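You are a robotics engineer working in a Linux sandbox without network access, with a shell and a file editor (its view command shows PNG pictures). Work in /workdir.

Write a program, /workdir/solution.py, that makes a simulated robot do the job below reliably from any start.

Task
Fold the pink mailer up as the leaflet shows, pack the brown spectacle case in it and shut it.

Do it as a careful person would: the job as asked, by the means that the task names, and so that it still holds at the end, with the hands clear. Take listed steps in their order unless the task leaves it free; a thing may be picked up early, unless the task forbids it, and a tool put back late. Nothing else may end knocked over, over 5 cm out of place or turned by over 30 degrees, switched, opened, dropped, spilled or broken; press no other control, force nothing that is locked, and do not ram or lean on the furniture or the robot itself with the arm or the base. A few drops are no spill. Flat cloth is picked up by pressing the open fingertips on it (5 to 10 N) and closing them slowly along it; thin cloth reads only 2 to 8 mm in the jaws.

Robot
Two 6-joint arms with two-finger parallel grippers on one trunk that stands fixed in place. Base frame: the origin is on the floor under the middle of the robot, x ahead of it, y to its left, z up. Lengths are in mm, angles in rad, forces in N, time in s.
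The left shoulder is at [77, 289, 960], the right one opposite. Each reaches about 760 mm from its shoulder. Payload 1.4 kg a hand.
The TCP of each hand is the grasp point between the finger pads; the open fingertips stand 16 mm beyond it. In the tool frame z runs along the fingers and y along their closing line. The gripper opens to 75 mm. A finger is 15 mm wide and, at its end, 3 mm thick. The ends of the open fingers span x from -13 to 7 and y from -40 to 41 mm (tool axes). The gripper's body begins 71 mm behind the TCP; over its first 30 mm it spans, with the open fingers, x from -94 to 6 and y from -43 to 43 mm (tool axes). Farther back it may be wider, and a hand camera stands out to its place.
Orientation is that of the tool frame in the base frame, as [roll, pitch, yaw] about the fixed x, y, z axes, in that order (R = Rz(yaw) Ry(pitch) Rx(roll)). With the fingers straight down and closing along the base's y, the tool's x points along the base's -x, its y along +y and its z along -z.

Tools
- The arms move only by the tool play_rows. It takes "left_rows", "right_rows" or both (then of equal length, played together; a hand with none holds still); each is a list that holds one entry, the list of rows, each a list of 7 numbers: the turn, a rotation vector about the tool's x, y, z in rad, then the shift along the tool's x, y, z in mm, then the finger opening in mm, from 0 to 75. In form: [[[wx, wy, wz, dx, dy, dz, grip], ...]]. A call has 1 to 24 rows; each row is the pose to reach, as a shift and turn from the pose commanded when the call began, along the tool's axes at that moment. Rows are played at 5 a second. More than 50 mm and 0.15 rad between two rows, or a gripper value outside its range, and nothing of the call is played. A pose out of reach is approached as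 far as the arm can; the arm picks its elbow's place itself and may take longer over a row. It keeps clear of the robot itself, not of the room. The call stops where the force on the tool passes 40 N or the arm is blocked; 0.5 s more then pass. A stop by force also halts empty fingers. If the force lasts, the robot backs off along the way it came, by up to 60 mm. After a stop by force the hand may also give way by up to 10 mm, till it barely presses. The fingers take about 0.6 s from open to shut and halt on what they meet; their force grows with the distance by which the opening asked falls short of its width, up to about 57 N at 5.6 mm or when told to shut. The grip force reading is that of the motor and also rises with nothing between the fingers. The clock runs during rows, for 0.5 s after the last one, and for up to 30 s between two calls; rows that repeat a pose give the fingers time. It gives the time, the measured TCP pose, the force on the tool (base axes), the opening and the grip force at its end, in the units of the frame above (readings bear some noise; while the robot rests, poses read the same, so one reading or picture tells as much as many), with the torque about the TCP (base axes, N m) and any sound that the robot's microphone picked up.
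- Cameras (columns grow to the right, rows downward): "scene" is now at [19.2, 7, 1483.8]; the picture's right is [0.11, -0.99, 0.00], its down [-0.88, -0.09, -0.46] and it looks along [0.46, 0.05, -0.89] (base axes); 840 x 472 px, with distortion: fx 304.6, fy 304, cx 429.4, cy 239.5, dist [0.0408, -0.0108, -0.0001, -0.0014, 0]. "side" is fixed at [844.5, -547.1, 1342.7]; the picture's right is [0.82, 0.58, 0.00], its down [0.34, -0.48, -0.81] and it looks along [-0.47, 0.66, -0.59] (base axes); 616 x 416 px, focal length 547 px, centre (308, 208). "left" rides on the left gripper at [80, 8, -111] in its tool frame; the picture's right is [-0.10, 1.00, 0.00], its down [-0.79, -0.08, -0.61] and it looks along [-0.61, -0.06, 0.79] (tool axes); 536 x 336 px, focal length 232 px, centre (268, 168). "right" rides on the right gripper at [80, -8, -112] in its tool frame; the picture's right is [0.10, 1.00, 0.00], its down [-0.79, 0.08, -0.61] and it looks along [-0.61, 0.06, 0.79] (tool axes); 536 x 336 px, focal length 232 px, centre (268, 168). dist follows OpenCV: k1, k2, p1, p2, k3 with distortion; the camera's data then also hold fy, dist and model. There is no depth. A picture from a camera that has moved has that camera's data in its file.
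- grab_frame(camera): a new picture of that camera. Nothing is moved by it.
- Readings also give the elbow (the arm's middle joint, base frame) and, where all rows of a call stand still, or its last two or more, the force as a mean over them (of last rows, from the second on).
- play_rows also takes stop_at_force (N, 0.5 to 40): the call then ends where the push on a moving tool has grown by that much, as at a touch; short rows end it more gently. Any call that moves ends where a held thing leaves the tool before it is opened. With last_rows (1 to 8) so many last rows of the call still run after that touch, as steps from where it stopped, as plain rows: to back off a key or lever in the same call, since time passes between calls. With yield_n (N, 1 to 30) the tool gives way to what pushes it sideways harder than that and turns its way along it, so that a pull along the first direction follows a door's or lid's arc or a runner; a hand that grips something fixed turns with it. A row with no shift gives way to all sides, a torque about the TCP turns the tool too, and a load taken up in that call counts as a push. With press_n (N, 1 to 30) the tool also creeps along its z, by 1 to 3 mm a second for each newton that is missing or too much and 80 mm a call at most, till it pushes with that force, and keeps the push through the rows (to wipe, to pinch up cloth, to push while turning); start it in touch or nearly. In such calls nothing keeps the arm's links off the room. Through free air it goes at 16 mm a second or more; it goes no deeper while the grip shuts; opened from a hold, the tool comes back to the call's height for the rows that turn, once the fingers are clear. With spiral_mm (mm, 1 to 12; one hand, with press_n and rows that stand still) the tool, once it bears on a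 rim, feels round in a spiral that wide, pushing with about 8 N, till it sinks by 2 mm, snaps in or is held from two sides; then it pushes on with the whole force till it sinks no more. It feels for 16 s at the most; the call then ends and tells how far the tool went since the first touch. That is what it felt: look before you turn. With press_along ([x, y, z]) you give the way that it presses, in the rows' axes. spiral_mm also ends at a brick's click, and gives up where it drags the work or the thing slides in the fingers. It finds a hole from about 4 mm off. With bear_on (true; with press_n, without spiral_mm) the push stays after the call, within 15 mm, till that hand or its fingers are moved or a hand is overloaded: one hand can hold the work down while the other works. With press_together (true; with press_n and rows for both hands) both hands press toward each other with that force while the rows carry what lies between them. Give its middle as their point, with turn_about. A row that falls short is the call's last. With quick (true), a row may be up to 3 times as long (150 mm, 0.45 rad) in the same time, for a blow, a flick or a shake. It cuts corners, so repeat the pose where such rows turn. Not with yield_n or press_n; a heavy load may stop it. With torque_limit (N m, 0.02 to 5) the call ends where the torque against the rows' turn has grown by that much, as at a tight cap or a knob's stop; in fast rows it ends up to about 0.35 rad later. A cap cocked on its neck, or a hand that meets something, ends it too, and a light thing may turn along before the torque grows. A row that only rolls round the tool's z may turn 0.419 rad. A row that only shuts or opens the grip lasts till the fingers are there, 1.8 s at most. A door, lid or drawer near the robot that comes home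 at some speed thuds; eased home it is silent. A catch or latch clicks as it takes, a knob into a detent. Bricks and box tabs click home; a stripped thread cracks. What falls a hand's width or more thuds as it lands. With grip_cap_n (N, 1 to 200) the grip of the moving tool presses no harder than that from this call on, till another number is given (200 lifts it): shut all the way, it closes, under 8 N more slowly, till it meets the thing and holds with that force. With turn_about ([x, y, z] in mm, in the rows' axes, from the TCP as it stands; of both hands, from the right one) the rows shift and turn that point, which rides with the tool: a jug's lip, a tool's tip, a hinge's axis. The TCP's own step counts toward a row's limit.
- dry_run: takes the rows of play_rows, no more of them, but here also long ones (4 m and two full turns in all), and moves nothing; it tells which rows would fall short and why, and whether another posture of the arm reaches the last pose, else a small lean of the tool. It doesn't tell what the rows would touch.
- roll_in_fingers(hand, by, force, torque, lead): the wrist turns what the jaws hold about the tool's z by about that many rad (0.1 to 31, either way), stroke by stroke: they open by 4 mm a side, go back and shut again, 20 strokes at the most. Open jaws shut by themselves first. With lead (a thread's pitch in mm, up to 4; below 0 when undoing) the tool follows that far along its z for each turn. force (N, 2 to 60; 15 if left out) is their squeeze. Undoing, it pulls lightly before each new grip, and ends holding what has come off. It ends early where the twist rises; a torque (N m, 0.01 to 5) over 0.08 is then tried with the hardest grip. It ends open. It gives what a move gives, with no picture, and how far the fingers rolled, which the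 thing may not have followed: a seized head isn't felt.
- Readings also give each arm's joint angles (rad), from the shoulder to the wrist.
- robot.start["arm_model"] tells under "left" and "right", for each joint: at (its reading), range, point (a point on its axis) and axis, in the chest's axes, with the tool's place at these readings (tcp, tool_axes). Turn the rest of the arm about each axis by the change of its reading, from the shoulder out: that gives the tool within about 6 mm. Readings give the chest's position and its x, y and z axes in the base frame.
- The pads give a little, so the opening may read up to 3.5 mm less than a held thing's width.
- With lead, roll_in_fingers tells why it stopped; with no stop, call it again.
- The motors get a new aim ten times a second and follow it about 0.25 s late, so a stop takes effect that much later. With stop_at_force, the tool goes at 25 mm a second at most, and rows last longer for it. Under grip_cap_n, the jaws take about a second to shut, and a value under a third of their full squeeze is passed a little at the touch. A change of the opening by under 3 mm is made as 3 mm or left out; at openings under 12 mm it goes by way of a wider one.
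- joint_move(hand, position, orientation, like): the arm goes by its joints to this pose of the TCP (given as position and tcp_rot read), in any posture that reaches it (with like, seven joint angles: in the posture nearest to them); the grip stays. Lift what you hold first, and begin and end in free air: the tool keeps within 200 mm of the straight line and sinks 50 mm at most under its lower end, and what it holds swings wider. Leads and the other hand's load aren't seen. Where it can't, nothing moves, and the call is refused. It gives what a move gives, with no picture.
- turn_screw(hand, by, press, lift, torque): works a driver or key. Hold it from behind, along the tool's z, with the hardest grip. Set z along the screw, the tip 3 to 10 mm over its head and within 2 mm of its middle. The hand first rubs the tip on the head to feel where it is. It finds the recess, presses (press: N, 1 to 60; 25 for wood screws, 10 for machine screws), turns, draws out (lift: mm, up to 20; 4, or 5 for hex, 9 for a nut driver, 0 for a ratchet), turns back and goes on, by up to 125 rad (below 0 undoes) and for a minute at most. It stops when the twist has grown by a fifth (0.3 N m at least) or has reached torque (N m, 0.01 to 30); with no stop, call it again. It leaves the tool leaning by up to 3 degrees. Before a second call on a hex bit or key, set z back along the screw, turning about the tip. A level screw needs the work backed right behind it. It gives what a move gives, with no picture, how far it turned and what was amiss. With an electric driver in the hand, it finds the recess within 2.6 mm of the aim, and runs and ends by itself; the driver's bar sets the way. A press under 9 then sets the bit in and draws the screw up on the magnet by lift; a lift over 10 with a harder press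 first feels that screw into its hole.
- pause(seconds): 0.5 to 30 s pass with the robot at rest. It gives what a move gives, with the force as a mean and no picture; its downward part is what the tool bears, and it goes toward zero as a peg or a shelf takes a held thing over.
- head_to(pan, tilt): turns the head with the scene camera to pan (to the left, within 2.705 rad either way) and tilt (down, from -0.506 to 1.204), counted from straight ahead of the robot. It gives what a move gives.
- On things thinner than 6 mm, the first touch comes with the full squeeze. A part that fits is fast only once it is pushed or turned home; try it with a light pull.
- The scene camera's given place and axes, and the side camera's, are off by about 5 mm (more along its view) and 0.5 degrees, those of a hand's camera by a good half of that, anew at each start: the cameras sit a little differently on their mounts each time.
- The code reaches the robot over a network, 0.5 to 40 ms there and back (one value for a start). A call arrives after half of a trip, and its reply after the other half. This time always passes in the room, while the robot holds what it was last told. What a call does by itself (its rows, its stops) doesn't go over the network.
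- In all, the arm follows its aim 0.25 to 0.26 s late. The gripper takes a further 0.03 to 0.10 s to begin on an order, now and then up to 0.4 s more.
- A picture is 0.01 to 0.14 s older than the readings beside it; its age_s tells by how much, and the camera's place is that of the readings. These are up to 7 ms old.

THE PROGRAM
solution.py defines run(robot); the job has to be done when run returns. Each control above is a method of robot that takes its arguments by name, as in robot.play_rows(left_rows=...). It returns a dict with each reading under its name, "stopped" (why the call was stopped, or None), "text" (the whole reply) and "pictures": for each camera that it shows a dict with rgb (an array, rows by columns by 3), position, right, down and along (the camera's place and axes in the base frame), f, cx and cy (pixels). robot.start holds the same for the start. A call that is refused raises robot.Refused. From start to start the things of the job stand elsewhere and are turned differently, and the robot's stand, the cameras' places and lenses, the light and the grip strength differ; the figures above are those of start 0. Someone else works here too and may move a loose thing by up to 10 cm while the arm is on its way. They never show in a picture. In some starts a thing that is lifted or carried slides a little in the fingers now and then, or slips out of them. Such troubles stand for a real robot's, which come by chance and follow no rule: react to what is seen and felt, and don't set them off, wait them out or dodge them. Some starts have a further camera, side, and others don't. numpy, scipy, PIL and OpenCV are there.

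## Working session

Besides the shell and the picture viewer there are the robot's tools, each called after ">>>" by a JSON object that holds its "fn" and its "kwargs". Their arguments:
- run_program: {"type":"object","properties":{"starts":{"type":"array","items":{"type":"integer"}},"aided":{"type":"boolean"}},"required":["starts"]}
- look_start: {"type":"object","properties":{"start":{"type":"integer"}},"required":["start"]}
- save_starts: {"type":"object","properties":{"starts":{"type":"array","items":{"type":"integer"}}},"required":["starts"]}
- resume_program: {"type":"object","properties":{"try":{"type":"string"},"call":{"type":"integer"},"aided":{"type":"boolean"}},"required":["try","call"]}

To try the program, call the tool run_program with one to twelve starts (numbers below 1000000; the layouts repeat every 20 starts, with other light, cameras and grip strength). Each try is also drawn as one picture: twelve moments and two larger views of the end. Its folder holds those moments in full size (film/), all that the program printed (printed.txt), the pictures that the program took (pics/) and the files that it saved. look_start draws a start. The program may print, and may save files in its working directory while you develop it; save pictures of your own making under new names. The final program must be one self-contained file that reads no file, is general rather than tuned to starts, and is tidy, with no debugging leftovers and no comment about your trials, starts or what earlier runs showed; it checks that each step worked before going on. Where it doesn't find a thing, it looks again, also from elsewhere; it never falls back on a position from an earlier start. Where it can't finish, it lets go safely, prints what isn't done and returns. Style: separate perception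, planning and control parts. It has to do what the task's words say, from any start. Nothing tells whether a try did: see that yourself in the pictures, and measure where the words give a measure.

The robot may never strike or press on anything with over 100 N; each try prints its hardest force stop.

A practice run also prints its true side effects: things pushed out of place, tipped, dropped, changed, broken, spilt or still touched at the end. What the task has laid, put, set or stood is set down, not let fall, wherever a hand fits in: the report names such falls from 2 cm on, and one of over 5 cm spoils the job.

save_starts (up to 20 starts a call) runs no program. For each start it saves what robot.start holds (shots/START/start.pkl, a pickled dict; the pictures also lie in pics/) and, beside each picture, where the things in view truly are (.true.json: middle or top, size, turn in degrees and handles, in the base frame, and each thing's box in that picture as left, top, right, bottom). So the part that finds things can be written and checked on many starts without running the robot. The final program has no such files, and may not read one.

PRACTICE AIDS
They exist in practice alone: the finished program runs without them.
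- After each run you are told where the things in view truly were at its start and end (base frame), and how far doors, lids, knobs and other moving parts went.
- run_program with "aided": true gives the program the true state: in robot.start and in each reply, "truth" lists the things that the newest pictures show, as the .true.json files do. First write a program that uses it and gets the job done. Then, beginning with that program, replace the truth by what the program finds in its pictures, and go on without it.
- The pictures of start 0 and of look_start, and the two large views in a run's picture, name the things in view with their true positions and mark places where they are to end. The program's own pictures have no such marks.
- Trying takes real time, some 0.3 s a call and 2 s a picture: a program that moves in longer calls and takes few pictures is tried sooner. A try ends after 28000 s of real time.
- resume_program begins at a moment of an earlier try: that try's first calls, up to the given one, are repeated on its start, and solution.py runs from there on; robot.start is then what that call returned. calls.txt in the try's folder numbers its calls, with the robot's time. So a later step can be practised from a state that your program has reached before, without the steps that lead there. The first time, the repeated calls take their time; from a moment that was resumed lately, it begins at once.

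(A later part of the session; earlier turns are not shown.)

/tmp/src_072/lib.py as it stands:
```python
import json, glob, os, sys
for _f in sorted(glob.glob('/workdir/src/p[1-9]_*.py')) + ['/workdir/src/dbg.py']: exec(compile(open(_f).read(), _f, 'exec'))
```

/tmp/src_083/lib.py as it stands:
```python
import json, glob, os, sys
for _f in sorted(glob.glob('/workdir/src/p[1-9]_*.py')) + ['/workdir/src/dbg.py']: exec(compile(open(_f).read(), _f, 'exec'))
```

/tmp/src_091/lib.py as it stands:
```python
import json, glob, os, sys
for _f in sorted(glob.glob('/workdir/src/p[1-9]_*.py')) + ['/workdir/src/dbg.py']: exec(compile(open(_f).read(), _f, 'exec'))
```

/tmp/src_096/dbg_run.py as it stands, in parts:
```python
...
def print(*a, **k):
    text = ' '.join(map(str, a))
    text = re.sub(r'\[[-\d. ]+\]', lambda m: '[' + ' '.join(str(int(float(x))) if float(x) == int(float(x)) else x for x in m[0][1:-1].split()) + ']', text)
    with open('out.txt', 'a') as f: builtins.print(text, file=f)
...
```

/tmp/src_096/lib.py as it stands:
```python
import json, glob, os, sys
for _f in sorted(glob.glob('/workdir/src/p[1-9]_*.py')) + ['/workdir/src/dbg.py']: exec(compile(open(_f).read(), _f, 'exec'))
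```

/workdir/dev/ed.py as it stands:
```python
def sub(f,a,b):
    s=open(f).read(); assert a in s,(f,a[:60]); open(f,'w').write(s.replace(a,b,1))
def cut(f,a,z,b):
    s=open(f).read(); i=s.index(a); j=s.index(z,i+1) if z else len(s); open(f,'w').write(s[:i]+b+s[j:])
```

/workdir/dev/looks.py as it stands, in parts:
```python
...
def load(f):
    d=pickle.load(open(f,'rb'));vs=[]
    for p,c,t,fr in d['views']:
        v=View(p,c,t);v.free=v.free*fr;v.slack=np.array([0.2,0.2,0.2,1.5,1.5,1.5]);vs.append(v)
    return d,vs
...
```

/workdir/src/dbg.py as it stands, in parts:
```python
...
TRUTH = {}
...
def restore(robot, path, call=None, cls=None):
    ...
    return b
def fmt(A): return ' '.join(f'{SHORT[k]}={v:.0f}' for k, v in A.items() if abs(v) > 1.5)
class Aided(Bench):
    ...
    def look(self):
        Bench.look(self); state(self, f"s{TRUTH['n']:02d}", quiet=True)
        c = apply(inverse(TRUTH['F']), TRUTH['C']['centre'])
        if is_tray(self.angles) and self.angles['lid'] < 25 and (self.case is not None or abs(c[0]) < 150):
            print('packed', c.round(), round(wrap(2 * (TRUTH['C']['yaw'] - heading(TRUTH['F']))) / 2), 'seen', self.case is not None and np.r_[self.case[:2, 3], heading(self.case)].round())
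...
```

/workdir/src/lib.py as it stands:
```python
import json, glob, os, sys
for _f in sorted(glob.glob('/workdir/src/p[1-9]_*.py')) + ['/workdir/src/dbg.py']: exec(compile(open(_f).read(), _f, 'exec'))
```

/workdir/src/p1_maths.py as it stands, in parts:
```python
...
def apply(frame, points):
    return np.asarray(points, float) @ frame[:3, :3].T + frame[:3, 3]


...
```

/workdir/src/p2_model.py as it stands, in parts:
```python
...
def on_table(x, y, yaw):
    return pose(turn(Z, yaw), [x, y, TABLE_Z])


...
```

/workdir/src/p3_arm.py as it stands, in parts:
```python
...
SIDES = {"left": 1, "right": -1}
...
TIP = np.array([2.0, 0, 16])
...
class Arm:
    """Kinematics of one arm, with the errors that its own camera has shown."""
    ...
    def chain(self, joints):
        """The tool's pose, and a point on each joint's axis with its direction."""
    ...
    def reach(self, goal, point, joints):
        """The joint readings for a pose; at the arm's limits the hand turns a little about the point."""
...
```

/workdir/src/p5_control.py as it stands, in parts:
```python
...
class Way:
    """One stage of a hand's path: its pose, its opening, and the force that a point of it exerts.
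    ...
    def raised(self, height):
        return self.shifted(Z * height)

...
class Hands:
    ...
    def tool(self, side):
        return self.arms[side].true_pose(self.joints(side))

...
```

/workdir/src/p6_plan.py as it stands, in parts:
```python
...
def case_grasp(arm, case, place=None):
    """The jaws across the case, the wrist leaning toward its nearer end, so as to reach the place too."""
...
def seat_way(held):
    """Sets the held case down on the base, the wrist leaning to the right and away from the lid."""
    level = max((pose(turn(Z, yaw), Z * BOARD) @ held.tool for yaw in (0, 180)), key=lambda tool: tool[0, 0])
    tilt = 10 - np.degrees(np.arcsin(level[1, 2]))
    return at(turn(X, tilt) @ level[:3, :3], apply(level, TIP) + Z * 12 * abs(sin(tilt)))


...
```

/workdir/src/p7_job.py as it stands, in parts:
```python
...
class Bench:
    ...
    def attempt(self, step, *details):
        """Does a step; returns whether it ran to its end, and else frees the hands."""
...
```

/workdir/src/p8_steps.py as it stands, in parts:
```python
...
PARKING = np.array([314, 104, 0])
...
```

>>> {"fn": "resume_program", "kwargs": {"try": "102_start27", "call": 182, "aided": true}}

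```text
start 27: the program ran to its end; ended at 411 s after 34 calls; force stops 0; side effects: none; picture: runs/103_start27/film.png
truly, at the start (base frame, mm): pink mailer middle [417.0, -6.0, 741.0], turned -12.0 degrees; brown spectacle case middle [655.0, -174.0, 756.0], turned -77.0 degrees; pink mailer inside top [418.0, -2.0, 743.0], turned -12.0 degrees; pink mailer left back ear middle [317.0, 98.0, 741.0], turned to 0.0 degrees (shut 90.0, open 0.0); pink mailer left lid wing middle [348.0, 176.0, 741.0], turned to 0.0 degrees (shut 90.0, open 0.0); pink mailer left front ear middle [284.0, -60.0, 741.0], turned to -0.0 degrees (shut 90.0, open 0.0); pink mailer left outer wall middle [296.0, 20.0, 741.0], turned to -0.0 degrees (shut 90.0, open 0.0); pink mailer left wall top middle [268.0, 26.0, 741.0], turned to 0.0 degrees (shut 90.0, open 0.0); pink mailer left inner wall middle [240.0, 32.0, 741.0], turned to 0.0 degrees (shut 90.0, open 0.0); pink mailer back wall middle [434.0, 75.0, 741.0], turned to -0.0 degrees (shut 90.0, open 0.0); pink mailer front wall middle [400.0, -86.0, 741.0], turned to 0.0 degrees (shut 90.0, open 0.0); pink mailer lid middle [451.0, 153.0, 741.0], turned to -0.0 degrees (shut 90.0, open 0.0); pink mailer tuck flap middle [467.0, 228.0, 741.0], turned to -0.0 degrees (shut 90.0, open 0.0); pink mailer right front ear middle [518.0, -109.0, 741.0], turned to -0.0 degrees (shut 90.0, open 0.0); pink mailer right lid wing middle [554.0, 133.0, 741.0], turned to 0.0 degrees (shut 90.0, open 0.0); pink mailer right back ear middle [551.0, 48.0, 741.0], turned to 0.0 degrees (shut 90.0, open 0.0)
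truly, at the end (base frame, mm): pink mailer middle [393.0, -85.0, 741.0], turned -64.0 degrees; brown spectacle case middle [622.0, -293.0, 756.0], turned 0.0 degrees; pink mailer inside top [397.0, -83.0, 743.0], turned -64.0 degrees; pink mailer left lid wing middle [427.0, 48.0, 844.0], turned to -8.2 degrees (shut 90.0, open 0.0); pink mailer right lid wing middle [516.0, -143.0, 845.0], turned to 1.3 degrees (shut 90.0, open 0.0); pink mailer right front ear middle [373.0, -227.0, 749.0], turned to -0.1 degrees (shut 90.0, open 0.0); pink mailer left inner wall middle [316.0, 77.0, 751.0], turned to 18.3 degrees (shut 90.0, open 0.0); pink mailer tuck flap middle [489.0, -39.0, 917.0], turned to 0.0 degrees (shut 90.0, open 0.0); pink mailer right inner wall middle [471.0, -247.0, 750.0], turned to 19.1 degrees (shut 90.0, open 0.0); pink mailer left front ear middle [270.0, -11.0, 749.0], turned to 0.5 degrees (shut 90.0, open 0.0); pink mailer left wall top middle [327.0, 53.0, 742.0], turned to 0.9 degrees (shut 90.0, open 0.0); pink mailer right wall top middle [459.0, -222.0, 742.0], turned to -0.2 degrees (shut 90.0, open 0.0); pink mailer right outer wall middle [447.0, -196.0, 742.0], turned to 0.2 degrees (shut 90.0, open 0.0); pink mailer left outer wall middle [340.0, 27.0, 742.0], turned to 0.8 degrees (shut 90.0, open 0.0); pink mailer left back ear middle [401.0, 52.0, 764.0], turned to -7.7 degrees (shut 90.0, open 0.0); pink mailer right back ear middle [505.0, -164.0, 764.0], turned to -7.7 degrees (shut 90.0, open 0.0)
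truly, parts that move: pink mailer left back ear turns from 90 (shut) to 0 (open) degrees: 0 at the start, -22 to 6.6 on the way, -7.7 at the end; pink mailer left lid wing turns from 90 (shut) to 0 (open) degrees: 0 at the start, -19.3 to 14.2 on the way, -8.2 at the end; pink mailer left front ear turns from 90 (shut) to 0 (open) degrees: -0 at the start, -0 to 0.5 on the way, 0.5 at the end; pink mailer left outer wall turns from 90 (shut) to 0 (open) degrees: -0 at the start, -1.7 to 10.8 on the way, 0.8 at the end; pink mailer left wall top turns from 90 (shut) to 0 (open) degrees: 0 at the start, -0.6 to 10.8 on the way, 0.9 at the end; pink mailer left inner wall turns from 90 (shut) to 0 (open) degrees: 0 at the start, -0.1 to 43.4 on the way, 18.3 at the end; pink mailer back wall turns from 90 (shut) to 0 (open) degrees: -0 at the start, -0.2 to 144.5 on the way, 74.4 at the end; pink mailer front wall turns from 90 (shut) to 0 (open) degrees: 0 at the start, -0.1 to 47.6 on the way, 17.8 at the end
```

```bash
cd /workdir; ./last | cut -c1-150
```

```text
/workdir/runs/103_start27
183     r tip [173 -71 232] err [0 4 -1] rot 0 f [-1 -1 -1] w75/0N box [0 -1 1] LW=2 lid=1 back=43
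184     r tip [70 -66 57] err [12 25 -3] rot 7 f [1 2 0] w0/44N box [0 -1 1] 
185     r tip [58 -91 61] err [0 0 1] rot 0 f [0 3 -2] w0/44N box [0 -1 1] 
186     r tip [22 -42 -4] err [2 -9 -7] rot 2 f [1 -7 23] w0/45N box [0 -1 1] 
187     r tip [22 -41 -4] err [2 -8 -7] rot 2 f [1 -6 23] w0/46N box [0 -1 1] 
  ~~ box [-3, 6, 6] call 188 raise_back_wall | bench.hold("left", [behind.shifted([-100, -40, 80]), behind.shifted([-
188     r tip [23 -40 -4] err [3 -7 -7] rot 2 f [1 -4 20] w0/44N box [-3 2 4] back=45
189     r tip [23 -39 -3] err [3 -6 -6] rot 2 f [3 -6 21] w0/45N box [-4 2 4] back=52
190     r tip [23 -38 -3] err [3 -5 -6] rot 2 f [0 -5 20] w0/45N box [-4 4 6] LW=4 back=63
  ~~ box [-2, 2, 3] call 191 raise_back_wall | bench.drive(left=ways, right=braced(hold[-1], ways))
191     r tip [24 -36 -2] err [4 -3 -5] rot 2 f [2 -7 22] w0/44N box [-5 4 7] LW=-1 LBE=5 lid=-1 back=72
192     r tip [24 -35 -1] err [4 -2 -4] rot 2 f [2 -9 24] w0/44N box [-5 4 7] LW=-11 LBE=7 back=80
193     r tip [24 -35 -1] err [4 -2 -3] rot 2 f [1 -8 24] w0/44N box [-5 4 7] LW=-19 LBE=2 back=89
194     r tip [24 -36 -2] err [4 -3 -5] rot 2 f [1 -6 19] w0/44N box [-4 4 5] LW=-8 lid=2 back=121
195     r tip [25 -36 -2] err [5 -3 -5] rot 2 f [1 -8 21] w0/44N box [-4 4 5] back=118
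196     r tip [25 -35 -2] err [5 -2 -5] rot 2 f [1 -8 22] w0/45N box [-4 4 5] back=121
197     r tip [25 -36 -2] err [5 -3 -5] rot 2 f [1 -6 20] w0/45N box [-4 4 5] back=128
198     r tip [24 -36 -2] err [4 -3 -5] rot 2 f [1 -6 21] w0/44N box [-4 4 5] LBE=-2 back=135
199     r tip [24 -36 -2] err [4 -3 -5] rot 1 f [0 -8 21] w0/44N box [-4 4 5] LBE=-5 back=137
200     r tip [24 -36 -2] err [4 -3 -5] rot 1 f [1 -8 21] w0/45N box [-4 4 5] LBE=-9 back=139
201     r tip [24 -36 -2] err [4 -3 -5] rot 2 f [1 -7 20] w0/45N box [-4 4 5] LBE=-13 lid=0 back=141
202     r tip [24 -36 -2] err [4 -3 -5] rot 1 f [1 -7 21] w0/45N box [-4 4 5] LBE=-18 lid=-2 back=143
203     r tip [24 -36 -2] err [4 -3 -5] rot 1 f [1 -6 21] w0/45N box [-4 4 5] LBE=-22 lid=-4
end     l tip [-66 16 36] err [2 6 8] rot 1 f [-2 6 11] w0/45N box [-4 4 5] 
204     r tip [24 -37 -3] err [4 -4 -6] rot 2 f [1 -6 21] w0/44N box [-4 4 5] LBE=-8 lid=2 back=93 RBE=-8
205     r tip [24 -37 -3] err [4 -4 -6] rot 2 f [1 -7 20] w0/45N box [-4 4 5] back=81
  ~~ box [1, 1, -10] call 206 raise_back_wall | bench.leave("right")
206     r tip [25 -39 24] err [0 -2 -2] rot 0 f [0 1 -2] w0/45N box [-4 5 -3] LT=5
  ~~ box [3, 37, -53] call 207 raise_back_wall | bench.leave("right")
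207     r tip [59 -93 68] err [0 -2 -2] rot 1 f [0 2 -2] w0/45N box [-1 39 -59] 
  ~~ box [5, -3, -6] call 208 look | Bench.look(self); state(self, f"s{TRUTH['n']:02d}", quiet=True)
208     r tip [162 -53 200] err [-12 22 -34] rot 6 f [0 -2 -1] w75/0N box [4 35 -65] back=74 LT=1
209     r tip [174 -72 233] err [0 3 -1] rot 1 f [-1 -4 -2] w75/0N box [4 35 -65] 
LOOK8 call 212 t401 at 395,-77,-63 moved [4 36 -65] vs [-1 1 0] 0.82 front=18 back=74 LI=18 LBE=-8 LW=-8 RI=19 RBE=-8 cpu8 ERR 
213     r tip [173 -73 233] err [-1 1 -1] rot 0 f [0 3 1] w75/0N box [1 -1 0] 
LOOK9 call 216 t411 at 394,-78,-63 moved [0 0 -1] vs [-1 1 -1] 0.80 front=18 back=74 LI=18 LBE=-8 LW=-8 RI=19 RBE=-8 cpu3 ERR 
```

```bash
cd /workdir/src; tail -n 12 ../runs/103_start27/calls.txt | head -3; cat > x_b.py <<'E'
def main(robot):
    for c in ('right','left','scene'):
        t = robot.grab_frame(camera=c)['truth']
    for x in t: print(x['name'], x.get('centre'), x.get('tilt'), x.get('now'))
    try: robot.grab_frame(camera='side')
    except Exception: pass
E
./mk x_b.py; cat ../dev/mont.py | head -20
```

```text
205 390.7 s play_rows
206 392.8 s play_rows
207 394.8 s play_rows
import sys,glob
from PIL import Image,ImageDraw
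def mont(files,cols,out='/tmp/a.png',scale=1,crop=None):
    ims=[]
    for f in files:
        im=Image.open(f).convert('RGB')
        if crop and 'side' in f: im=im.crop(crop)
        ims.append(im)
    h=int(max(i.size[1] for i in ims)*scale)
    ims=[i.resize((int(i.size[0]*h/i.size[1]),h),Image.LANCZOS) for i in ims]
    for i,f in zip(ims,files): ImageDraw.Draw(i).text((3,3),f.split('/')[-1],fill=(0,255,0))
    rows=[ims[i:i+cols] for i in range(0,len(ims),cols)]
    W=Image.new('RGB',(max(sum(i.size[0] for i in r) for r in rows),h*len(rows)))
    for y,r in enumerate(rows):
        x=0
        for i in r: W.paste(i,(x,y*h));x+=i.size[0]
    W.save(out)
if __name__=='__main__':
    import argparse
    p=argparse.ArgumentParser();p.add_argument('f',nargs='+');p.add_argument('-c',type=int,default=3);p.add_argument('-s',type=float,default=1);p.add_argument('--crop',default=None);p.add_argument('-o',default='/tmp/a.png')
```

>>> {"fn": "resume_program", "kwargs": {"try": "103_start27", "call": 207, "aided": true}}

```text
start 27: the program ran to its end; ended at 395 s after 4 calls; force stops 0; side effects: sale mailer is still touched; sale mailer front is still touched; picture: runs/104_start27/film.png
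truly, at the start (base frame, mm): pink mailer middle [417.0, -6.0, 741.0], turned -12.0 degrees; brown spectacle case middle [655.0, -174.0, 756.0], turned -77.0 degrees; pink mailer inside top [418.0, -2.0, 743.0], turned -12.0 degrees; pink mailer left back ear middle [317.0, 98.0, 741.0], turned to 0.0 degrees (shut 90.0, open 0.0); pink mailer left lid wing middle [348.0, 176.0, 741.0], turned to 0.0 degrees (shut 90.0, open 0.0); pink mailer left front ear middle [284.0, -60.0, 741.0], turned to -0.0 degrees (shut 90.0, open 0.0); pink mailer left outer wall middle [296.0, 20.0, 741.0], turned to -0.0 degrees (shut 90.0, open 0.0); pink mailer left wall top middle [268.0, 26.0, 741.0], turned to 0.0 degrees (shut 90.0, open 0.0); pink mailer left inner wall middle [240.0, 32.0, 741.0], turned to 0.0 degrees (shut 90.0, open 0.0); pink mailer back wall middle [434.0, 75.0, 741.0], turned to -0.0 degrees (shut 90.0, open 0.0); pink mailer front wall middle [400.0, -86.0, 741.0], turned to 0.0 degrees (shut 90.0, open 0.0); pink mailer lid middle [451.0, 153.0, 741.0], turned to -0.0 degrees (shut 90.0, open 0.0); pink mailer tuck flap middle [467.0, 228.0, 741.0], turned to -0.0 degrees (shut 90.0, open 0.0); pink mailer right front ear middle [518.0, -109.0, 741.0], turned to -0.0 degrees (shut 90.0, open 0.0); pink mailer right lid wing middle [554.0, 133.0, 741.0], turned to 0.0 degrees (shut 90.0, open 0.0); pink mailer right back ear middle [551.0, 48.0, 741.0], turned to 0.0 degrees (shut 90.0, open 0.0)
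truly, at the end (base frame, mm): pink mailer middle [399.0, -86.0, 796.0], turned -69.0 degrees; brown spectacle case middle [622.0, -293.0, 756.0], turned 0.0 degrees; pink mailer inside top [403.0, -84.0, 797.0], turned -69.0 degrees; pink mailer front wall middle [324.0, -110.0, 812.0], turned to 17.8 degrees (shut 90.0, open 0.0); pink mailer right front ear middle [367.0, -218.0, 841.0], turned to 0.1 degrees (shut 90.0, open 0.0); pink mailer right outer wall middle [443.0, -198.0, 826.0], turned to 0.0 degrees (shut 90.0, open 0.0); pink mailer back wall middle [458.0, -59.0, 813.0], turned to 78.6 degrees (shut 90.0, open 0.0); pink mailer left lid wing middle [439.0, 64.0, 863.0], turned to -8.2 degrees (shut 90.0, open 0.0); pink mailer right wall top middle [453.0, -224.0, 833.0], turned to 0.0 degrees (shut 90.0, open 0.0); pink mailer right back ear middle [502.0, -166.0, 840.0], turned to -7.7 degrees (shut 90.0, open 0.0); pink mailer left front ear middle [283.0, -2.0, 783.0], turned to 0.3 degrees (shut 90.0, open 0.0); pink mailer right inner wall middle [462.0, -246.0, 847.0], turned to 19.7 degrees (shut 90.0, open 0.0); pink mailer lid middle [473.0, -33.0, 888.0], turned to 1.2 degrees (shut 90.0, open 0.0); pink mailer left outer wall middle [356.0, 27.0, 766.0], turned to 0.0 degrees (shut 90.0, open 0.0); pink mailer left back ear middle [419.0, 50.0, 782.0], turned to -7.7 degrees (shut 90.0, open 0.0); pink mailer right lid wing middle [510.0, -128.0, 915.0], turned to 1.3 degrees (shut 90.0, open 0.0)
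truly, parts that move: pink mailer left back ear turns from 90 (shut) to 0 (open) degrees: 0 at the start, -22 to 6.6 on the way, -7.7 at the end; pink mailer left lid wing turns from 90 (shut) to 0 (open) degrees: 0 at the start, -19.3 to 4.1 on the way, -8.2 at the end; pink mailer left front ear turns from 90 (shut) to 0 (open) degrees: -0 at the start, -0 to 0.3 on the way, 0.3 at the end; pink mailer left outer wall turns from 90 (shut) to 0 (open) degrees: -0 at the start, -0 to 0.7 on the way, 0 at the end; pink mailer left wall top turns from 90 (shut) to 0 (open) degrees: 0 at the start, 0 to 1 on the way, 1 at the end; pink mailer left inner wall turns from 90 (shut) to 0 (open) degrees: 0 at the start, 0 to 18.8 on the way, 18.7 at the end; pink mailer back wall turns from 90 (shut) to 0 (open) degrees: -0 at the start, -0 to 144.5 on the way, 78.6 at the end; pink mailer front wall turns from 90 (shut) to 0 (open) degrees: 0 at the start, 0 to 17.8 on the way, 17.8 at the end
```

```bash
cd /workdir; ./last | cut -c1-150 | head -5; d=$(ls -d runs/* | tail -1); python3 dev/mont.py $d/pics/*right.png $d/pics/*scene.png $d/pics/*side.png -c 2 -s 1; ls $d/pics
```

```text
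/workdir/runs/104_start27
pink mailer [400.0, -86.0, 796.0] 15 None
brown spectacle case [622.0, -293.0, 756.0] 0 None
pink mailer inside None None None
pink mailer front wall [324.0, -110.0, 812.0] None 17.8
248_right.json
248_right.png
249_left.json
249_left.png
250_scene.json
250_scene.png
251_side.json
251_side.png
```

View /tmp/a.png

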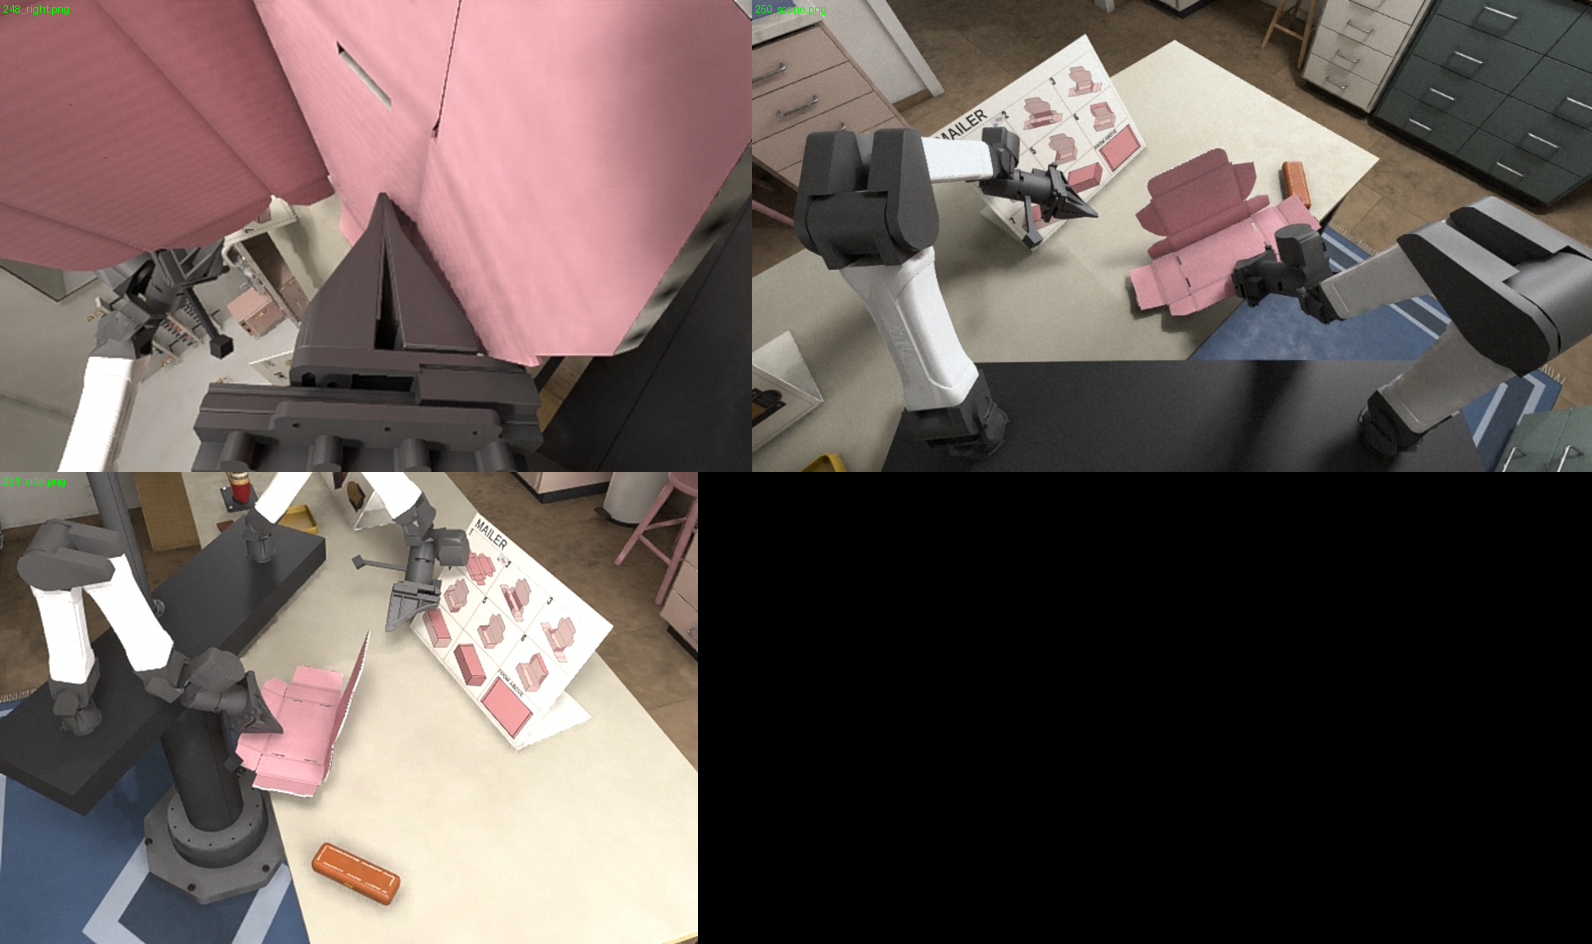

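```bash
cd /workdir; cat > step <<'E'
#!/bin/sh
# step RUN_startS 'name n'
awk -v k=">> $2" 'index($0,k)==1{p=1} p{print} /^LOOK/{if(p)exit}' /workdir/runs/$1/out.txt | sed 's/the commanded pose is now the measured one//' | cut -c1-${3:-135}
E
chmod +x step; ./step 102_start26 'double wing right 1'; ./step 102_start28 'double wing left 1';./step 102_start28 'double wing left 2'; for s in 22 25 26 27 28; do ./step 102_start$s 'pack case 1' | grep -v '^LOOK\|^>>\|!!'; done;  ./step 102_start28 'crease lid 1'; ./step 102_start22 'crease lid 1'; ./step 102_start25 'centre case 1'
```

```text
>> double wing right 1
  ~~ box [-3, -1, -3] call 571 double_wing | bench.drive(3, **{side: push, other: braced(held, push)})
  ~~ box [-2, -3, -3] call 574 double_wing | bench.drive(3, **{side: push, other: braced(held, push)})
  ~~ box [-9, -11, -12] call 575 double_wing | bench.drive(3, **{side: push, other: braced(held, push)})
flat    r tip [60 49 116] err [1 0 -1] rot 1 f [1 -1 0] w0/3N box [-14 -17 -18] LW=113 RW=49
  ~~ box [-7, -7, -11] call 582 double_wing | bench.move(side, leave)
free    r tip [137 26 153] err [0 0 -3] rot 1 f [0 1 -1] w66/0N box [-21 -26 -26] LW=119
LOOK21 call 587 t1033 at 380,75,-101 moved [-21 -26 -25] vs [0 0 0] 0.84 front=89 back=89 LO=89 LT=88 LI=92 LFE=90 LBE=90 LW=94 RO=90 R
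>> double wing left 1
  ~~ box [2, 3, -1] call 561 double_wing | bench.drive(3, **{side: push, other: braced(held, push)})
  ~~ box [9, 9, -13] call 562 double_wing | bench.drive(3, **{side: push, other: braced(held, push)})
  ~~ box [2, 3, -5] call 564 double_wing | bench.drive(3, **{side: push, other: braced(held, push)})
  ~~ box [-3, 0, 7] call 567 double_wing | bench.drive(3, **{side: push, other: braced(held, push)})
flat    l tip [-60 51 118] err [-1 0 2] rot 0 f [0 -2 0] w0/42N box [9 13 -12] LW=49 RW=54 front=88
  ~~ box [9, 10, -13] call 569 double_wing | bench.move(side, leave)
free    l tip [-137 26 156] err [0 0 -1] rot 0 f [0 0 -1] w66/0N box [19 27 -25] RW=64 front=90
LOOK20 call 574 t1011 at 378,-25,-69 moved [18 26 -24] vs [-1 1 2] 0.86 front=90 back=89 LO=89 LT=90 LI=89 LFE=90 LBE=90 LW=49 RO=90 RT
>> double wing left 2
flat    l tip [-60 46 113] err [-1 -3 -3] rot 1 f [-2 -1 1] w6/32N box [1 2 -3] LW=172 RW=47
free    l tip [-137 27 154] err [0 1 -2] rot 0 f [1 -1 -1] w66/0N box [1 2 -3] LW=93
LOOK23 call 616 t1081 at 399,-6,-86 moved [1 3 -1] vs [0 1 2] 0.80 front=89 back=89 LO=89 LT=90 LI=89 LFE=90 LBE=90 LW=93 RO=90 RT=79 R
case [623 -282] 4 [628.0, -269.0, 756.0] 5.0
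over    r tip [246 7 14] err [-2 -4 -8] rot 1 f [2 3 -2] w52/26N box [0 -1 -1] LO=88 LT=90 LI=89
over    r tip [237 -12 70] err [-1 -2 -6] rot 1 f [2 3 -1] w52/26N box [0 -1 -1] 
over    r tip [24 -14 72] err [1 -4 -5] rot 1 f [1 -2 -1] w52/27N box [0 -1 -1] 
down    r tip [21 23 22] err [-2 23 18] rot 5 f [2 -3 2] w52/26N box [0 -1 -1] 
case [624 -213] 9 [637.0, -210.0, 756.0] 9.0
over    r tip [245 5 19] err [-1 -7 -7] rot 1 f [1 2 -2] w52/28N box [-1 0 -2] LI=92 LT=87
over    r tip [238 -14 74] err [2 -6 -6] rot 1 f [1 3 -1] w52/28N box [-1 0 -2] 
over    r tip [23 -12 76] err [2 -4 -5] rot 1 f [1 -3 0] w52/28N box [-1 0 -2] 
down    r tip [18 12 18] err [-3 11 10] rot 3 f [0 1 1] w52/28N box [-1 0 -2] 
case [626 -177] 11 [617.0, -181.0, 756.0] 10.0
over    r tip [226 9 21] err [-1 -2 -4] rot 1 f [0 0 -2] w52/28N box [0 1 -2] LI=92 LT=88
over    r tip [215 -10 74] err [-1 -2 -4] rot 1 f [0 2 -1] w52/28N box [0 1 -2] 
over    r tip [2 -13 75] err [1 -5 -3] rot 1 f [1 -1 0] w52/28N box [0 1 -2] 
down    r tip [-1 12 17] err [-2 11 10] rot 3 f [0 -3 1] w52/28N box [0 1 -2] 
case [627 -281] 1 [622.0, -293.0, 756.0] 0.0
over    r tip [245 6 18] err [-1 -5 -6] rot 1 f [0 2 -2] w52/29N box [-1 -1 0] LI=90 LT=89
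over    r tip [234 -12 75] err [-2 -3 -3] rot 1 f [1 1 -1] w52/29N box [-1 -1 0] 
over    r tip [21 -11 75] err [0 -2 -3] rot 1 f [0 -3 -1] w52/30N box [-1 -1 0] 
down    r tip [17 21 21] err [-3 19 15] rot 5 f [1 -2 1] w52/29N box [-1 -1 0] 
case [622 -264] 4 [625.0, -268.0, 756.0] -177.0
over    r tip [245 8 17] err [-2 -5 -7] rot 1 f [0 2 -1] w52/27N box [0 0 -3] LI=89 LT=90
over    r tip [238 -10 71] err [0 -3 -6] rot 1 f [1 2 -1] w52/27N box [0 0 -3] 
over    r tip [23 -13 72] err [0 -6 -5] rot 1 f [2 -3 -2] w52/26N box [0 0 -3] 
down    r tip [19 24 21] err [-4 21 15] rot 5 f [0 1 2] w52/26N box [0 1 -2] 
>> crease lid 1
  ~~ box [-2, 1, -6] call 662 crease_lid | bench.move("right", ways, step=8)
  ~~ box [3, 1, 21] call 663 crease_lid | bench.move("right", ways, step=8)
lower   r tip [10 -78 60] err [0 -8 -5] rot 2 f [-1 1 1] w0/10N box [1 2 14] tuck=39 lid=43
LOOK26 call 668 t1172 at 419,-7,-88 moved [1 2 15] vs [0 0 1] 0.87 front=89 back=91 lid=31 tuck=32 LO=90 LT=90 LI=89 LFE=90 LBE=90 LW=9
>> crease lid 1
lower   r tip [9 -80 60] err [-1 -9 -4] rot 2 f [1 -3 1] w0/14N box [1 -1 -3] tuck=42 lid=77
LOOK23 call 618 t1074 at 400,-7,-86 moved [0 -1 -2] vs [0 1 -1] 0.75 front=88 back=91 lid=39 tuck=32 LO=89 LT=90 LI=89 LFE=90 LBE=90 LW
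>> centre case 1
  !! t944 ['the right forearm leant on something, up to 5 N']
down    r tip [-5 -1 18] err [-3 -3 -1] rot 1 f [-1 2 8] w54/28N box [0 -1 -3] lid=-2
  !! t948 ["right hand out of reach, approached as far as the arm can: row 1 (row 1: the arm can't take that pose from this posture; sh
centre_case: a hand fell short of its place
  ~~ box [0, 4, -10] call 539 look | Bench.look(self); state(self, f"s{TRUTH['n']:02d}", quiet=True)
LOOK20 call 542 t955 at 416,30,-72 moved [0 3 -10] vs [1 0 1] 0.83 front=88 back=90 LO=89 LT=87 LI=92 LFE=90 LBE=90 LW=-4 RO=90 RT=81 R
```

```bash
cd /workdir; cat src/p3_arm.py; grep -l forearm runs/*/out.txt | tr '\n' ' '; grep -h "leant" runs/09*/out.txt runs/10*/out.txt | sed 's/.*\[//;s/, up.*//' | sort | uniq -c
```

```text
# ------------------------------------------------------------------ the arms' model

SIDES = {"left": 1, "right": -1}
OPEN = 75.0
TIP = np.array([2.0, 0, 16])
TIP_EDGE = np.array([8.0, 0, 16])
APEXES = np.array([[4.3, -40.2, 16], [4.3, 40.2, 16]])
STIFFNESS = np.array([80, 80, 80, 10, 10, 10.0])
BACKLASH = np.radians([0.14, 0.05, 0.03, 0.04, 0.07, 0.05])


class Trouble(Exception):
    """A step of the job can't be done."""


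class Arm:
    """Kinematics of one arm, with the errors that its own camera has shown."""
    JOINTS = [0, 1, 3, 4, 5, 6]
    ERROR_SPREAD = np.array([0.8, 0.8, 0.8, 2, 2, 4, 0.3, 0.3, 0.3, 2, 2, 4])

    def __init__(self, start, side):
        model = start["arm_model"][side]
        chest = pose(np.array(start["chest axes"]).T, start["chest position"])
        self.side = side
        self.home = np.array(model["at"])[self.JOINTS]
        self.ranges = np.array(model["range"])[self.JOINTS].T
        self.limits = self.ranges + [[0.05, 0.05, 0.2, 0.05, 0.05, 0.05], [-0.05] * 6]
        self.points = apply(chest, np.array(model["point"])[self.JOINTS])
        self.axes = [unit(chest[:3, :3] @ model["axis"][j]) for j in self.JOINTS]
        tool = Rotation.from_matrix(np.array(model["tool_axes"]).T).as_matrix()
        self.tool = chest @ pose(tool, model["tcp"])
        self.errors = np.zeros(len(self.ERROR_SPREAD))
        self.mount = inverse(read_pose(start, side)) @ camera_pose(start["pictures"][side])

    def chain(self, joints):
        """The tool's pose, and a point on each joint's axis with its direction."""
        frame, points, axes = np.eye(4), [], []
        for point, axis, angle in zip(self.points, self.axes, joints - self.home):
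            points.append(apply(frame, point))
            axes.append(frame[:3, :3] @ axis)
            step = rotation(axis * angle)
            frame = frame @ pose(step, point - step @ point)
        return frame @ self.tool, np.array(points), np.array(axes)

    def jacobian(self, joints, point=0 * X):
        frame, points, axes = self.chain(joints)
        return frame, np.vstack([np.cross(axes, apply(frame, point) - points).T, axes.T])

    def true_pose(self, joints):
        return self.chain(joints + np.radians(self.errors[:6]))[0]

    def true_mount(self):
        return self.mount @ nudge(self.errors[6:])

    def true_camera(self, joints):
        return self.true_pose(joints) @ self.true_mount()

    def solve(self, goal, joints, true=True, point=0 * X, lever=200.0):
        """The joint readings nearest to the given ones for a pose, and by how much they miss.

        The miss is that of a point of the hand, with its turn counted at the end of a lever.
        """
        weights, limits = np.repeat([1, lever], 3), self.limits if true else self.ranges
        for _ in range(40):
            frame, jacobian = self.jacobian(joints + true * np.radians(self.errors[:6]), point)
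            miss = weights * np.r_[apply(goal, point) - apply(frame, point),
                                   rotation_vector(goal[:3, :3] @ frame[:3, :3].T)]
            jacobian, stopped = jacobian * weights[:, None], np.zeros(6, bool)
            for _ in range(3):
                step = np.linalg.solve(jacobian.T @ jacobian + np.diag(25 + 1e9 * stopped), jacobian.T @ miss)
                stopped |= np.where(step < 0, joints <= limits[0], joints >= limits[1])
            if np.abs(step).max() < 5e-5:
                break
            joints = np.clip(joints + step * min(1, 0.4 / np.abs(step).max()), *limits)
        return joints, np.linalg.norm(miss)

    def reach(self, goal, point, joints):
        """The joint readings for a pose; at the arm's limits the hand turns a little about the point."""
        joints, miss = self.solve(goal, joints, point=point)
        if miss > 0.5:
            joints, miss = self.solve(goal, joints, point=point, lever=8)
        if miss > 3:
            raise Trouble(f"the {self.side} hand can't reach its place")
        return joints

    def read_joints(self, reading):
        joints = np.array(reading[f"{self.side}_joint angles"])[self.JOINTS]
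        return self.solve(read_pose(reading, self.side), joints, true=False)[0]


def read_pose(reading, side):
    return pose(Rotation.from_euler("xyz", reading[f"{side}_tcp_rot"]).as_matrix(),
                reading[f"{side}_position"])


def camera_pose(picture):
    axes = np.c_[picture["right"], picture["down"], picture["along"]]
    return pose(Rotation.from_matrix(axes).as_matrix(), picture["position"])


def finger_corners(side, opening):
    """The hull of one finger in the tool's frame; side is +1 or -1 along its y."""
    sections = ((16, -2, 2.5), (0, -15, 6), (-20, -33, 14), (-40, -59, 22), (-56, -92, 28))
    return np.array([(x, side * (opening / 2 + y), z)
                     for z, back, thick in sections for x in (back, 8) for y in (0, thick)])


PALM = np.array([(x, y, z) for x in (-100, 10) for y in (-45, 45) for z in (-56, -90)])
CAMERA_BODY = np.array([(x, y, z) for x in (55, 100) for y in (-30, 30) for z in (-84, -135)])

runs/023_start0/out.txt runs/045_start0/out.txt runs/059_start0/out.txt runs/069_start0/out.txt runs/087_start1/out.txt runs/102_start22/out.txt runs/102_start25/out.txt runs/102_start26/out.txt runs/102_start27/out.txt runs/102_start28/out.txt      15 'the right forearm leant on something
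```

```bash
cd /workdir; cat > /tmp/t.py <<'E'
exec(open('/workdir/src/lib.py').read())
import pickle
np.set_printoptions(suppress=True,linewidth=200)
st=pickle.load(open('shots/0/start.pkl','rb')); arm=Arm(st,'right')
print(np.degrees(arm.limits).round())
for F in (on_table(443,-17,-65),on_table(420,77,-69)):
  case=on_table(*apply(F,PARKING)[:2],4)
  g=case_grasp(arm,case); s=seat_way(Way(g.tool,0)); print(s.tool[:3,2].round(2))
  for h in (72,40,0):
    q=arm.reach(F@s.raised(h).tool,TIP,arm.home); T,ax,_=arm.chain(q)
    print(h,np.degrees(q).round(),ax[2:].round().tolist(),apply(T,[80,0,-111]).round())
E
OMP_NUM_THREADS=1 python3 /tmp/t.py
```

```text
[[-145.  -85.   13.  -85.    5. -115.]
 [ 170.  115.  172.   85.  175.  115.]]
[-0.5   0.15 -0.85]
72 [ 31.  39.  86.  41.  61. -84.] [[220.0, -205.0, 1165.0], [422.0, -85.0, 1072.0], [469.0, -57.0, 1009.0], [434.0, -59.0, 970.0]] [ 487. -141.  892.]
40 [ 31.  42.  89.  36.  61. -84.] [[229.0, -200.0, 1156.0], [422.0, -85.0, 1040.0], [469.0, -57.0, 977.0], [434.0, -59.0, 938.0]] [ 487. -141.  860.]
0 [ 31.  47.  91.  29.  61. -84.] [[242.0, -192.0, 1141.0], [422.0, -85.0, 1000.0], [469.0, -57.0, 937.0], [434.0, -59.0, 898.0]] [ 487. -141.  820.]
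[-0.5   0.15 -0.85]
72 [ 42.  45.  77.  38.  66. -67.] [[212.0, -161.0, 1147.0], [390.0, 0.0, 1069.0], [436.0, 43.0, 1014.0], [408.0, 36.0, 970.0]] [455. -50. 892.]
40 [ 42.  48.  80.  32.  66. -67.] [[219.0, -155.0, 1138.0], [390.0, 0.0, 1037.0], [436.0, 43.0, 982.0], [408.0, 36.0, 938.0]] [455. -50. 860.]
0 [ 42.  52.  82.  26.  66. -67.] [[228.0, -147.0, 1123.0], [390.0, 0.0, 997.0], [436.0, 43.0, 942.0], [408.0, 36.0, 898.0]] [455. -50. 820.]
```

```bash
cd /workdir/src; python3 - <<'E'
exec(open('/workdir/dev/ed.py').read())
sub('dbg.py',"def fmt(A):","""def resume(robot, runs='1*'):
    import glob
    for f in sorted(glob.glob(f'/workdir/runs/{runs}/out.txt'), reverse=True):
        for n, t in re.findall(r'LOOK(\\d+) call \\d+ t(\\d+)', open(f).read()):
            p = f[:-7] + f's{int(n):02d}.pkl'
            if abs(int(t) - robot.start['clock']) < 1.1 and glob.glob(p):
                d = pickle.load(open(p, 'rb'))
                if abs(d['clock'] - robot.start['clock']) < .3 and all(np.linalg.norm(d['hands']['commanded'][s][:3, 3] - robot.start[s + '_position']) < 25 for s in SIDES):
                    print('resumed', p); return restore(robot, p)
def fmt(A):""")
E
cat > x_b.py <<'E'
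def main(robot):
    b = resume(robot); TRUTH['verbose']=1; TRUTH['watch']=['left']
    b.attempt(double_wing, 'right'); b.look()
E
./mk x_b.py
```

```text
(no output)
```

>>> {"fn": "resume_program", "kwargs": {"try": "102_start26", "call": 560, "aided": true}}

```text
start 26: the program ran to its end; ended at 1037 s after 31 calls; force stops 0; side effects: none; picture: runs/105_start26/film.png
truly, at the start (base frame, mm): pink mailer middle [375.0, 155.0, 741.0], turned -53.0 degrees; brown spectacle case middle [625.0, 82.0, 756.0], turned -34.0 degrees; pink mailer inside top [379.0, 157.0, 743.0], turned -53.0 degrees; pink mailer left outer wall middle [301.0, 254.0, 741.0], turned to -0.0 degrees (shut 90.0, open 0.0); pink mailer left wall top middle [283.0, 277.0, 741.0], turned to 0.0 degrees (shut 90.0, open 0.0); pink mailer left front ear middle [239.0, 202.0, 741.0], turned to -0.0 degrees (shut 90.0, open 0.0); pink mailer left back ear middle [368.0, 299.0, 741.0], turned to 0.0 degrees (shut 90.0, open 0.0); pink mailer left inner wall middle [266.0, 300.0, 741.0], turned to 0.0 degrees (shut 90.0, open 0.0); pink mailer front wall middle [310.0, 106.0, 741.0], turned to 0.0 degrees (shut 90.0, open 0.0); pink mailer back wall middle [441.0, 204.0, 741.0], turned to -0.0 degrees (shut 90.0, open 0.0); pink mailer right front ear middle [383.0, 11.0, 741.0], turned to -0.0 degrees (shut 90.0, open 0.0); pink mailer left lid wing middle [443.0, 338.0, 741.0], turned to 0.0 degrees (shut 90.0, open 0.0); pink mailer lid middle [505.0, 253.0, 741.0], turned to -0.0 degrees (shut 90.0, open 0.0); pink mailer right outer wall middle [450.0, 56.0, 741.0], turned to -0.0 degrees (shut 90.0, open 0.0); pink mailer right wall top middle [467.0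, 33.0, 741.0], turned to 0.0 degrees (shut 90.0, open 0.0); pink mailer right inner wall middle [484.0, 10.0, 741.0], turned to 0.0 degrees (shut 90.0, open 0.0)
truly, at the end (base frame, mm): pink mailer middle [372.0, 73.0, 741.0], turned -102.0 degrees; brown spectacle case middle [383.0, 74.0, 759.0], turned 79.0 degrees; pink mailer inside top [376.0, 72.0, 743.0], turned -102.0 degrees; pink mailer left lid wing middle [428.0, 149.0, 849.0], turned to 93.7 degrees (shut 90.0, open 0.0); pink mailer right lid wing middle [395.0, -33.0, 849.0], turned to 49.3 degrees (shut 90.0, open 0.0); pink mailer tuck flap middle [430.0, 61.0, 924.0], turned to 0.6 degrees (shut 90.0, open 0.0); pink mailer left wall top middle [391.0, 166.0, 793.0], turned to 87.5 degrees (shut 90.0, open 0.0); pink mailer right wall top middle [353.0, -20.0, 793.0], turned to 81.3 degrees (shut 90.0, open 0.0); pink mailer lid middle [429.0, 61.0, 847.0], turned to -1.2 degrees (shut 90.0, open 0.0); pink mailer right front ear middle [321.0, -14.0, 766.0], turned to 89.5 degrees (shut 90.0, open 0.0); pink mailer left front ear middle [360.0, 172.0, 766.0], turned to 89.5 degrees (shut 90.0, open 0.0); pink mailer left outer wall middle [392.0, 169.0, 767.0], turned to 89.4 degrees (shut 90.0, open 0.0); pink mailer left inner wall middle [390.0, 162.0, 768.0], turned to 91.7 degrees (shut 90.0, open 0.0); pink mailer right outer wall middle [352.0, -24.0, 767.0], turned to 89.5 degrees (shut 90.0, open 0.0); pink mailer right inner wall middle [353.0, -17.0, 769.0], turned to 97.8 degrees (shut 90.0, open 0.0); pink mailer left back ear middle [422.0, 160.0, 766.0], turned to 89.5 degrees (shut 90.0, open 0.0)
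truly, parts that move: pink mailer left outer wall turns from 90 (shut) to 0 (open) degrees: -0 at the start, -1.9 to 90.5 on the way, 89.4 at the end; pink mailer left wall top turns from 90 (shut) to 0 (open) degrees: 0 at the start, 0 to 99.1 on the way, 87.5 at the end; pink mailer left front ear turns from 90 (shut) to 0 (open) degrees: -0 at the start, -75.3 to 172 on the way, 89.5 at the end; pink mailer left back ear turns from 90 (shut) to 0 (open) degrees: 0 at the start, -23.5 to 156.7 on the way, 89.5 at the end; pink mailer left inner wall turns from 90 (shut) to 0 (open) degrees: 0 at the start, -2.2 to 108.3 on the way, 91.7 at the end; pink mailer front wall turns from 90 (shut) to 0 (open) degrees: 0 at the start, 0 to 160.1 on the way, 89.8 at the end; pink mailer back wall turns from 90 (shut) to 0 (open) degrees: -0 at the start, -0.1 to 145.1 on the way, 89.7 at the end; pink mailer right front ear turns from 90 (shut) to 0 (open) degrees: -0 at the start, -75.3 to 158.7 on the way, 89.5 at the end
```

```bash
cd /workdir; ./last | cut -c1-130
```

```text
/workdir/runs/105_start26
resumed /workdir/runs/102_start26/s20.pkl
561     l tip [-166 -31 267] err [0 -1 2] rot 1 f [-1 0 -1] w75/0N box [0 -1 0] RW=41
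562     l tip [-73 -30 163] err [1 0 -1] rot 0 f [0 1 0] w40/0N box [0 -1 0] 
563     l tip [-83 35 110] err [2 0 0] rot 0 f [0 -1 1] w40/0N box [0 -1 0] 
564     l tip [-82 36 110] err [2 1 0] rot 0 f [0 -1 0] w2/29N box [-1 1 0] LW=99
565     l tip [-82 36 110] err [2 1 0] rot 0 f [0 -1 0] w2/28N box [-1 1 0] 
566     l tip [-82 36 110] err [2 1 0] rot 0 f [-1 0 1] w2/29N box [-1 1 0] 
567     l tip [-82 36 110] err [2 0 0] rot 0 f [-1 -1 2] w2/30N box [-1 1 0] 
  r [119 29 124] err [0 0 -3] F0+0 box [-1 1 0] 
568     l tip [-81 35 110] err [3 0 0] rot 1 f [0 0 2] w2/29N box [-2 1 -1] RW=53
  r [112 23 121] err [0 -1 -2] F1+0 box [-2 1 -1] 
569     l tip [-81 35 110] err [3 0 0] rot 1 f [-1 -1 2] w2/29N box [-2 0 -2] RW=65
  r [104 18 121] err [0 -1 -3] F1+0 box [-2 0 -2] 
570     l tip [-80 35 110] err [4 0 0] rot 1 f [-2 -1 2] w2/29N box [-2 0 -2] RW=80
  r [94 26 109] err [-1 -1 -3] F2+0 box [-2 0 -2] 
  ~~ box [-3, -1, -2] call 571 double_wing | bench.drive(3, **{side: push, other: braced(held, push)})
571     l tip [-80 35 110] err [4 0 0] rot 1 f [-2 -1 3] w2/29N box [-3 -1 -2] RW=92
  r [87 23 109] err [-1 -2 -2] F2-0 box [-3 -1 -2] 
572     l tip [-80 35 110] err [4 0 -1] rot 1 f [-3 -2 2] w2/29N box [-3 -1 -2] 
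  r [87 30 115] err [0 -2 -2] F2-0 box [-3 -1 -2] 
573     l tip [-80 35 110] err [4 0 -1] rot 1 f [-3 -1 2] w2/29N box [-3 -2 -3] RW=88
  r [89 30 115] err [2 -1 -3] F2+0 box [-3 -2 -3] 
574     l tip [-81 35 110] err [3 0 -1] rot 1 f [-3 0 2] w2/29N box [-4 -4 -5] RW=90
  r [88 28 115] err [2 0 -2] F2+1 box [-4 -4 -5] 
  ~~ box [-11, -16, -14] call 575 double_wing | bench.drive(3, **{side: push, other: braced(held, push)})
575     l tip [-83 36 110] err [1 1 -1] rot 0 f [-2 -1 3] w2/29N box [-14 -17 -16] LW=112 front=88 RW=50
  r [79 27 118] err [-7 -3 2] F2-1 box [-14 -17 -16] 
576     l tip [-83 36 110] err [1 1 -1] rot 0 f [-2 -1 2] w2/29N box [-14 -19 -17] front=91
  r [73 29 116] err [-5 -1 -1] F2-2 box [-14 -19 -17] 
577     l tip [-83 36 110] err [1 1 -1] rot 0 f [-1 0 2] w2/29N box [-14 -19 -17] 
  r [70 33 114] err [-1 -1 -2] F2-2 box [-14 -19 -17] 
578     l tip [-83 36 110] err [1 1 -1] rot 0 f [-1 -1 2] w2/29N box [-14 -19 -17] 
  r [65 39 117] err [1 1 0] F2-2 box [-14 -19 -17] 
579     l tip [-83 37 110] err [1 1 0] rot 0 f [-1 0 2] w2/29N box [-14 -19 -17] 
  r [62 44 115] err [1 0 -2] F1-1 box [-14 -19 -17] 
580     l tip [-84 37 110] err [0 1 -1] rot 0 f [1 -1 3] w2/28N box [-14 -19 -17] 
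  r [60 49 115] err [1 0 -2] F1-1 box [-14 -19 -17] 
581     l tip [-84 37 110] err [0 1 -1] rot 0 f [-1 -1 2] w2/29N box [-14 -19 -17] 
flat    r tip [59 50 115] err [1 1 -2] rot 0 f [-1 -1 -1] w0/2N box [-14 -19 -17] 
  ~~ box [-7, -7, -10] call 582 double_wing | bench.move(side, leave)
582     l tip [-84 37 110] err [1 1 0] rot 0 f [-1 -1 3] w2/29N box [-21 -27 -24] LW=119
free    r tip [137 27 154] err [0 0 -3] rot 0 f [0 -1 -1] w66/0N box [-21 -27 -24] 
583     l tip [-73 -30 164] err [2 0 0] rot 1 f [-1 0 0] w40/0N box [-21 -27 -24] LW=94
584     l tip [-160 -35 267] err [1 0 2] rot 0 f [1 0 -1] w75/0N box [-21 -27 -24] 
LOOK21 call 587 t1031 at 381,76,-101 moved [-21 -27 -24] vs [0 0 0] 0.84 front=89 back=89 LO=89 LT=88 LI=92 LFE=90 LBE=90 LW=94 RO
588     l tip [-160 -35 264] err [1 0 -1] rot 0 f [0 -3 -1] w75/0N box [0 0 0] 
LOOK22 call 591 t1037 at 382,76,-101 moved [0 0 1] vs [0 0 1] 0.78 front=89 back=89 LO=89 LT=88 LI=92 LFE=90 LBE=90 LW=94 RO=90 RT
packed [-3 11 19] 1 seen [-6 13 1]
```

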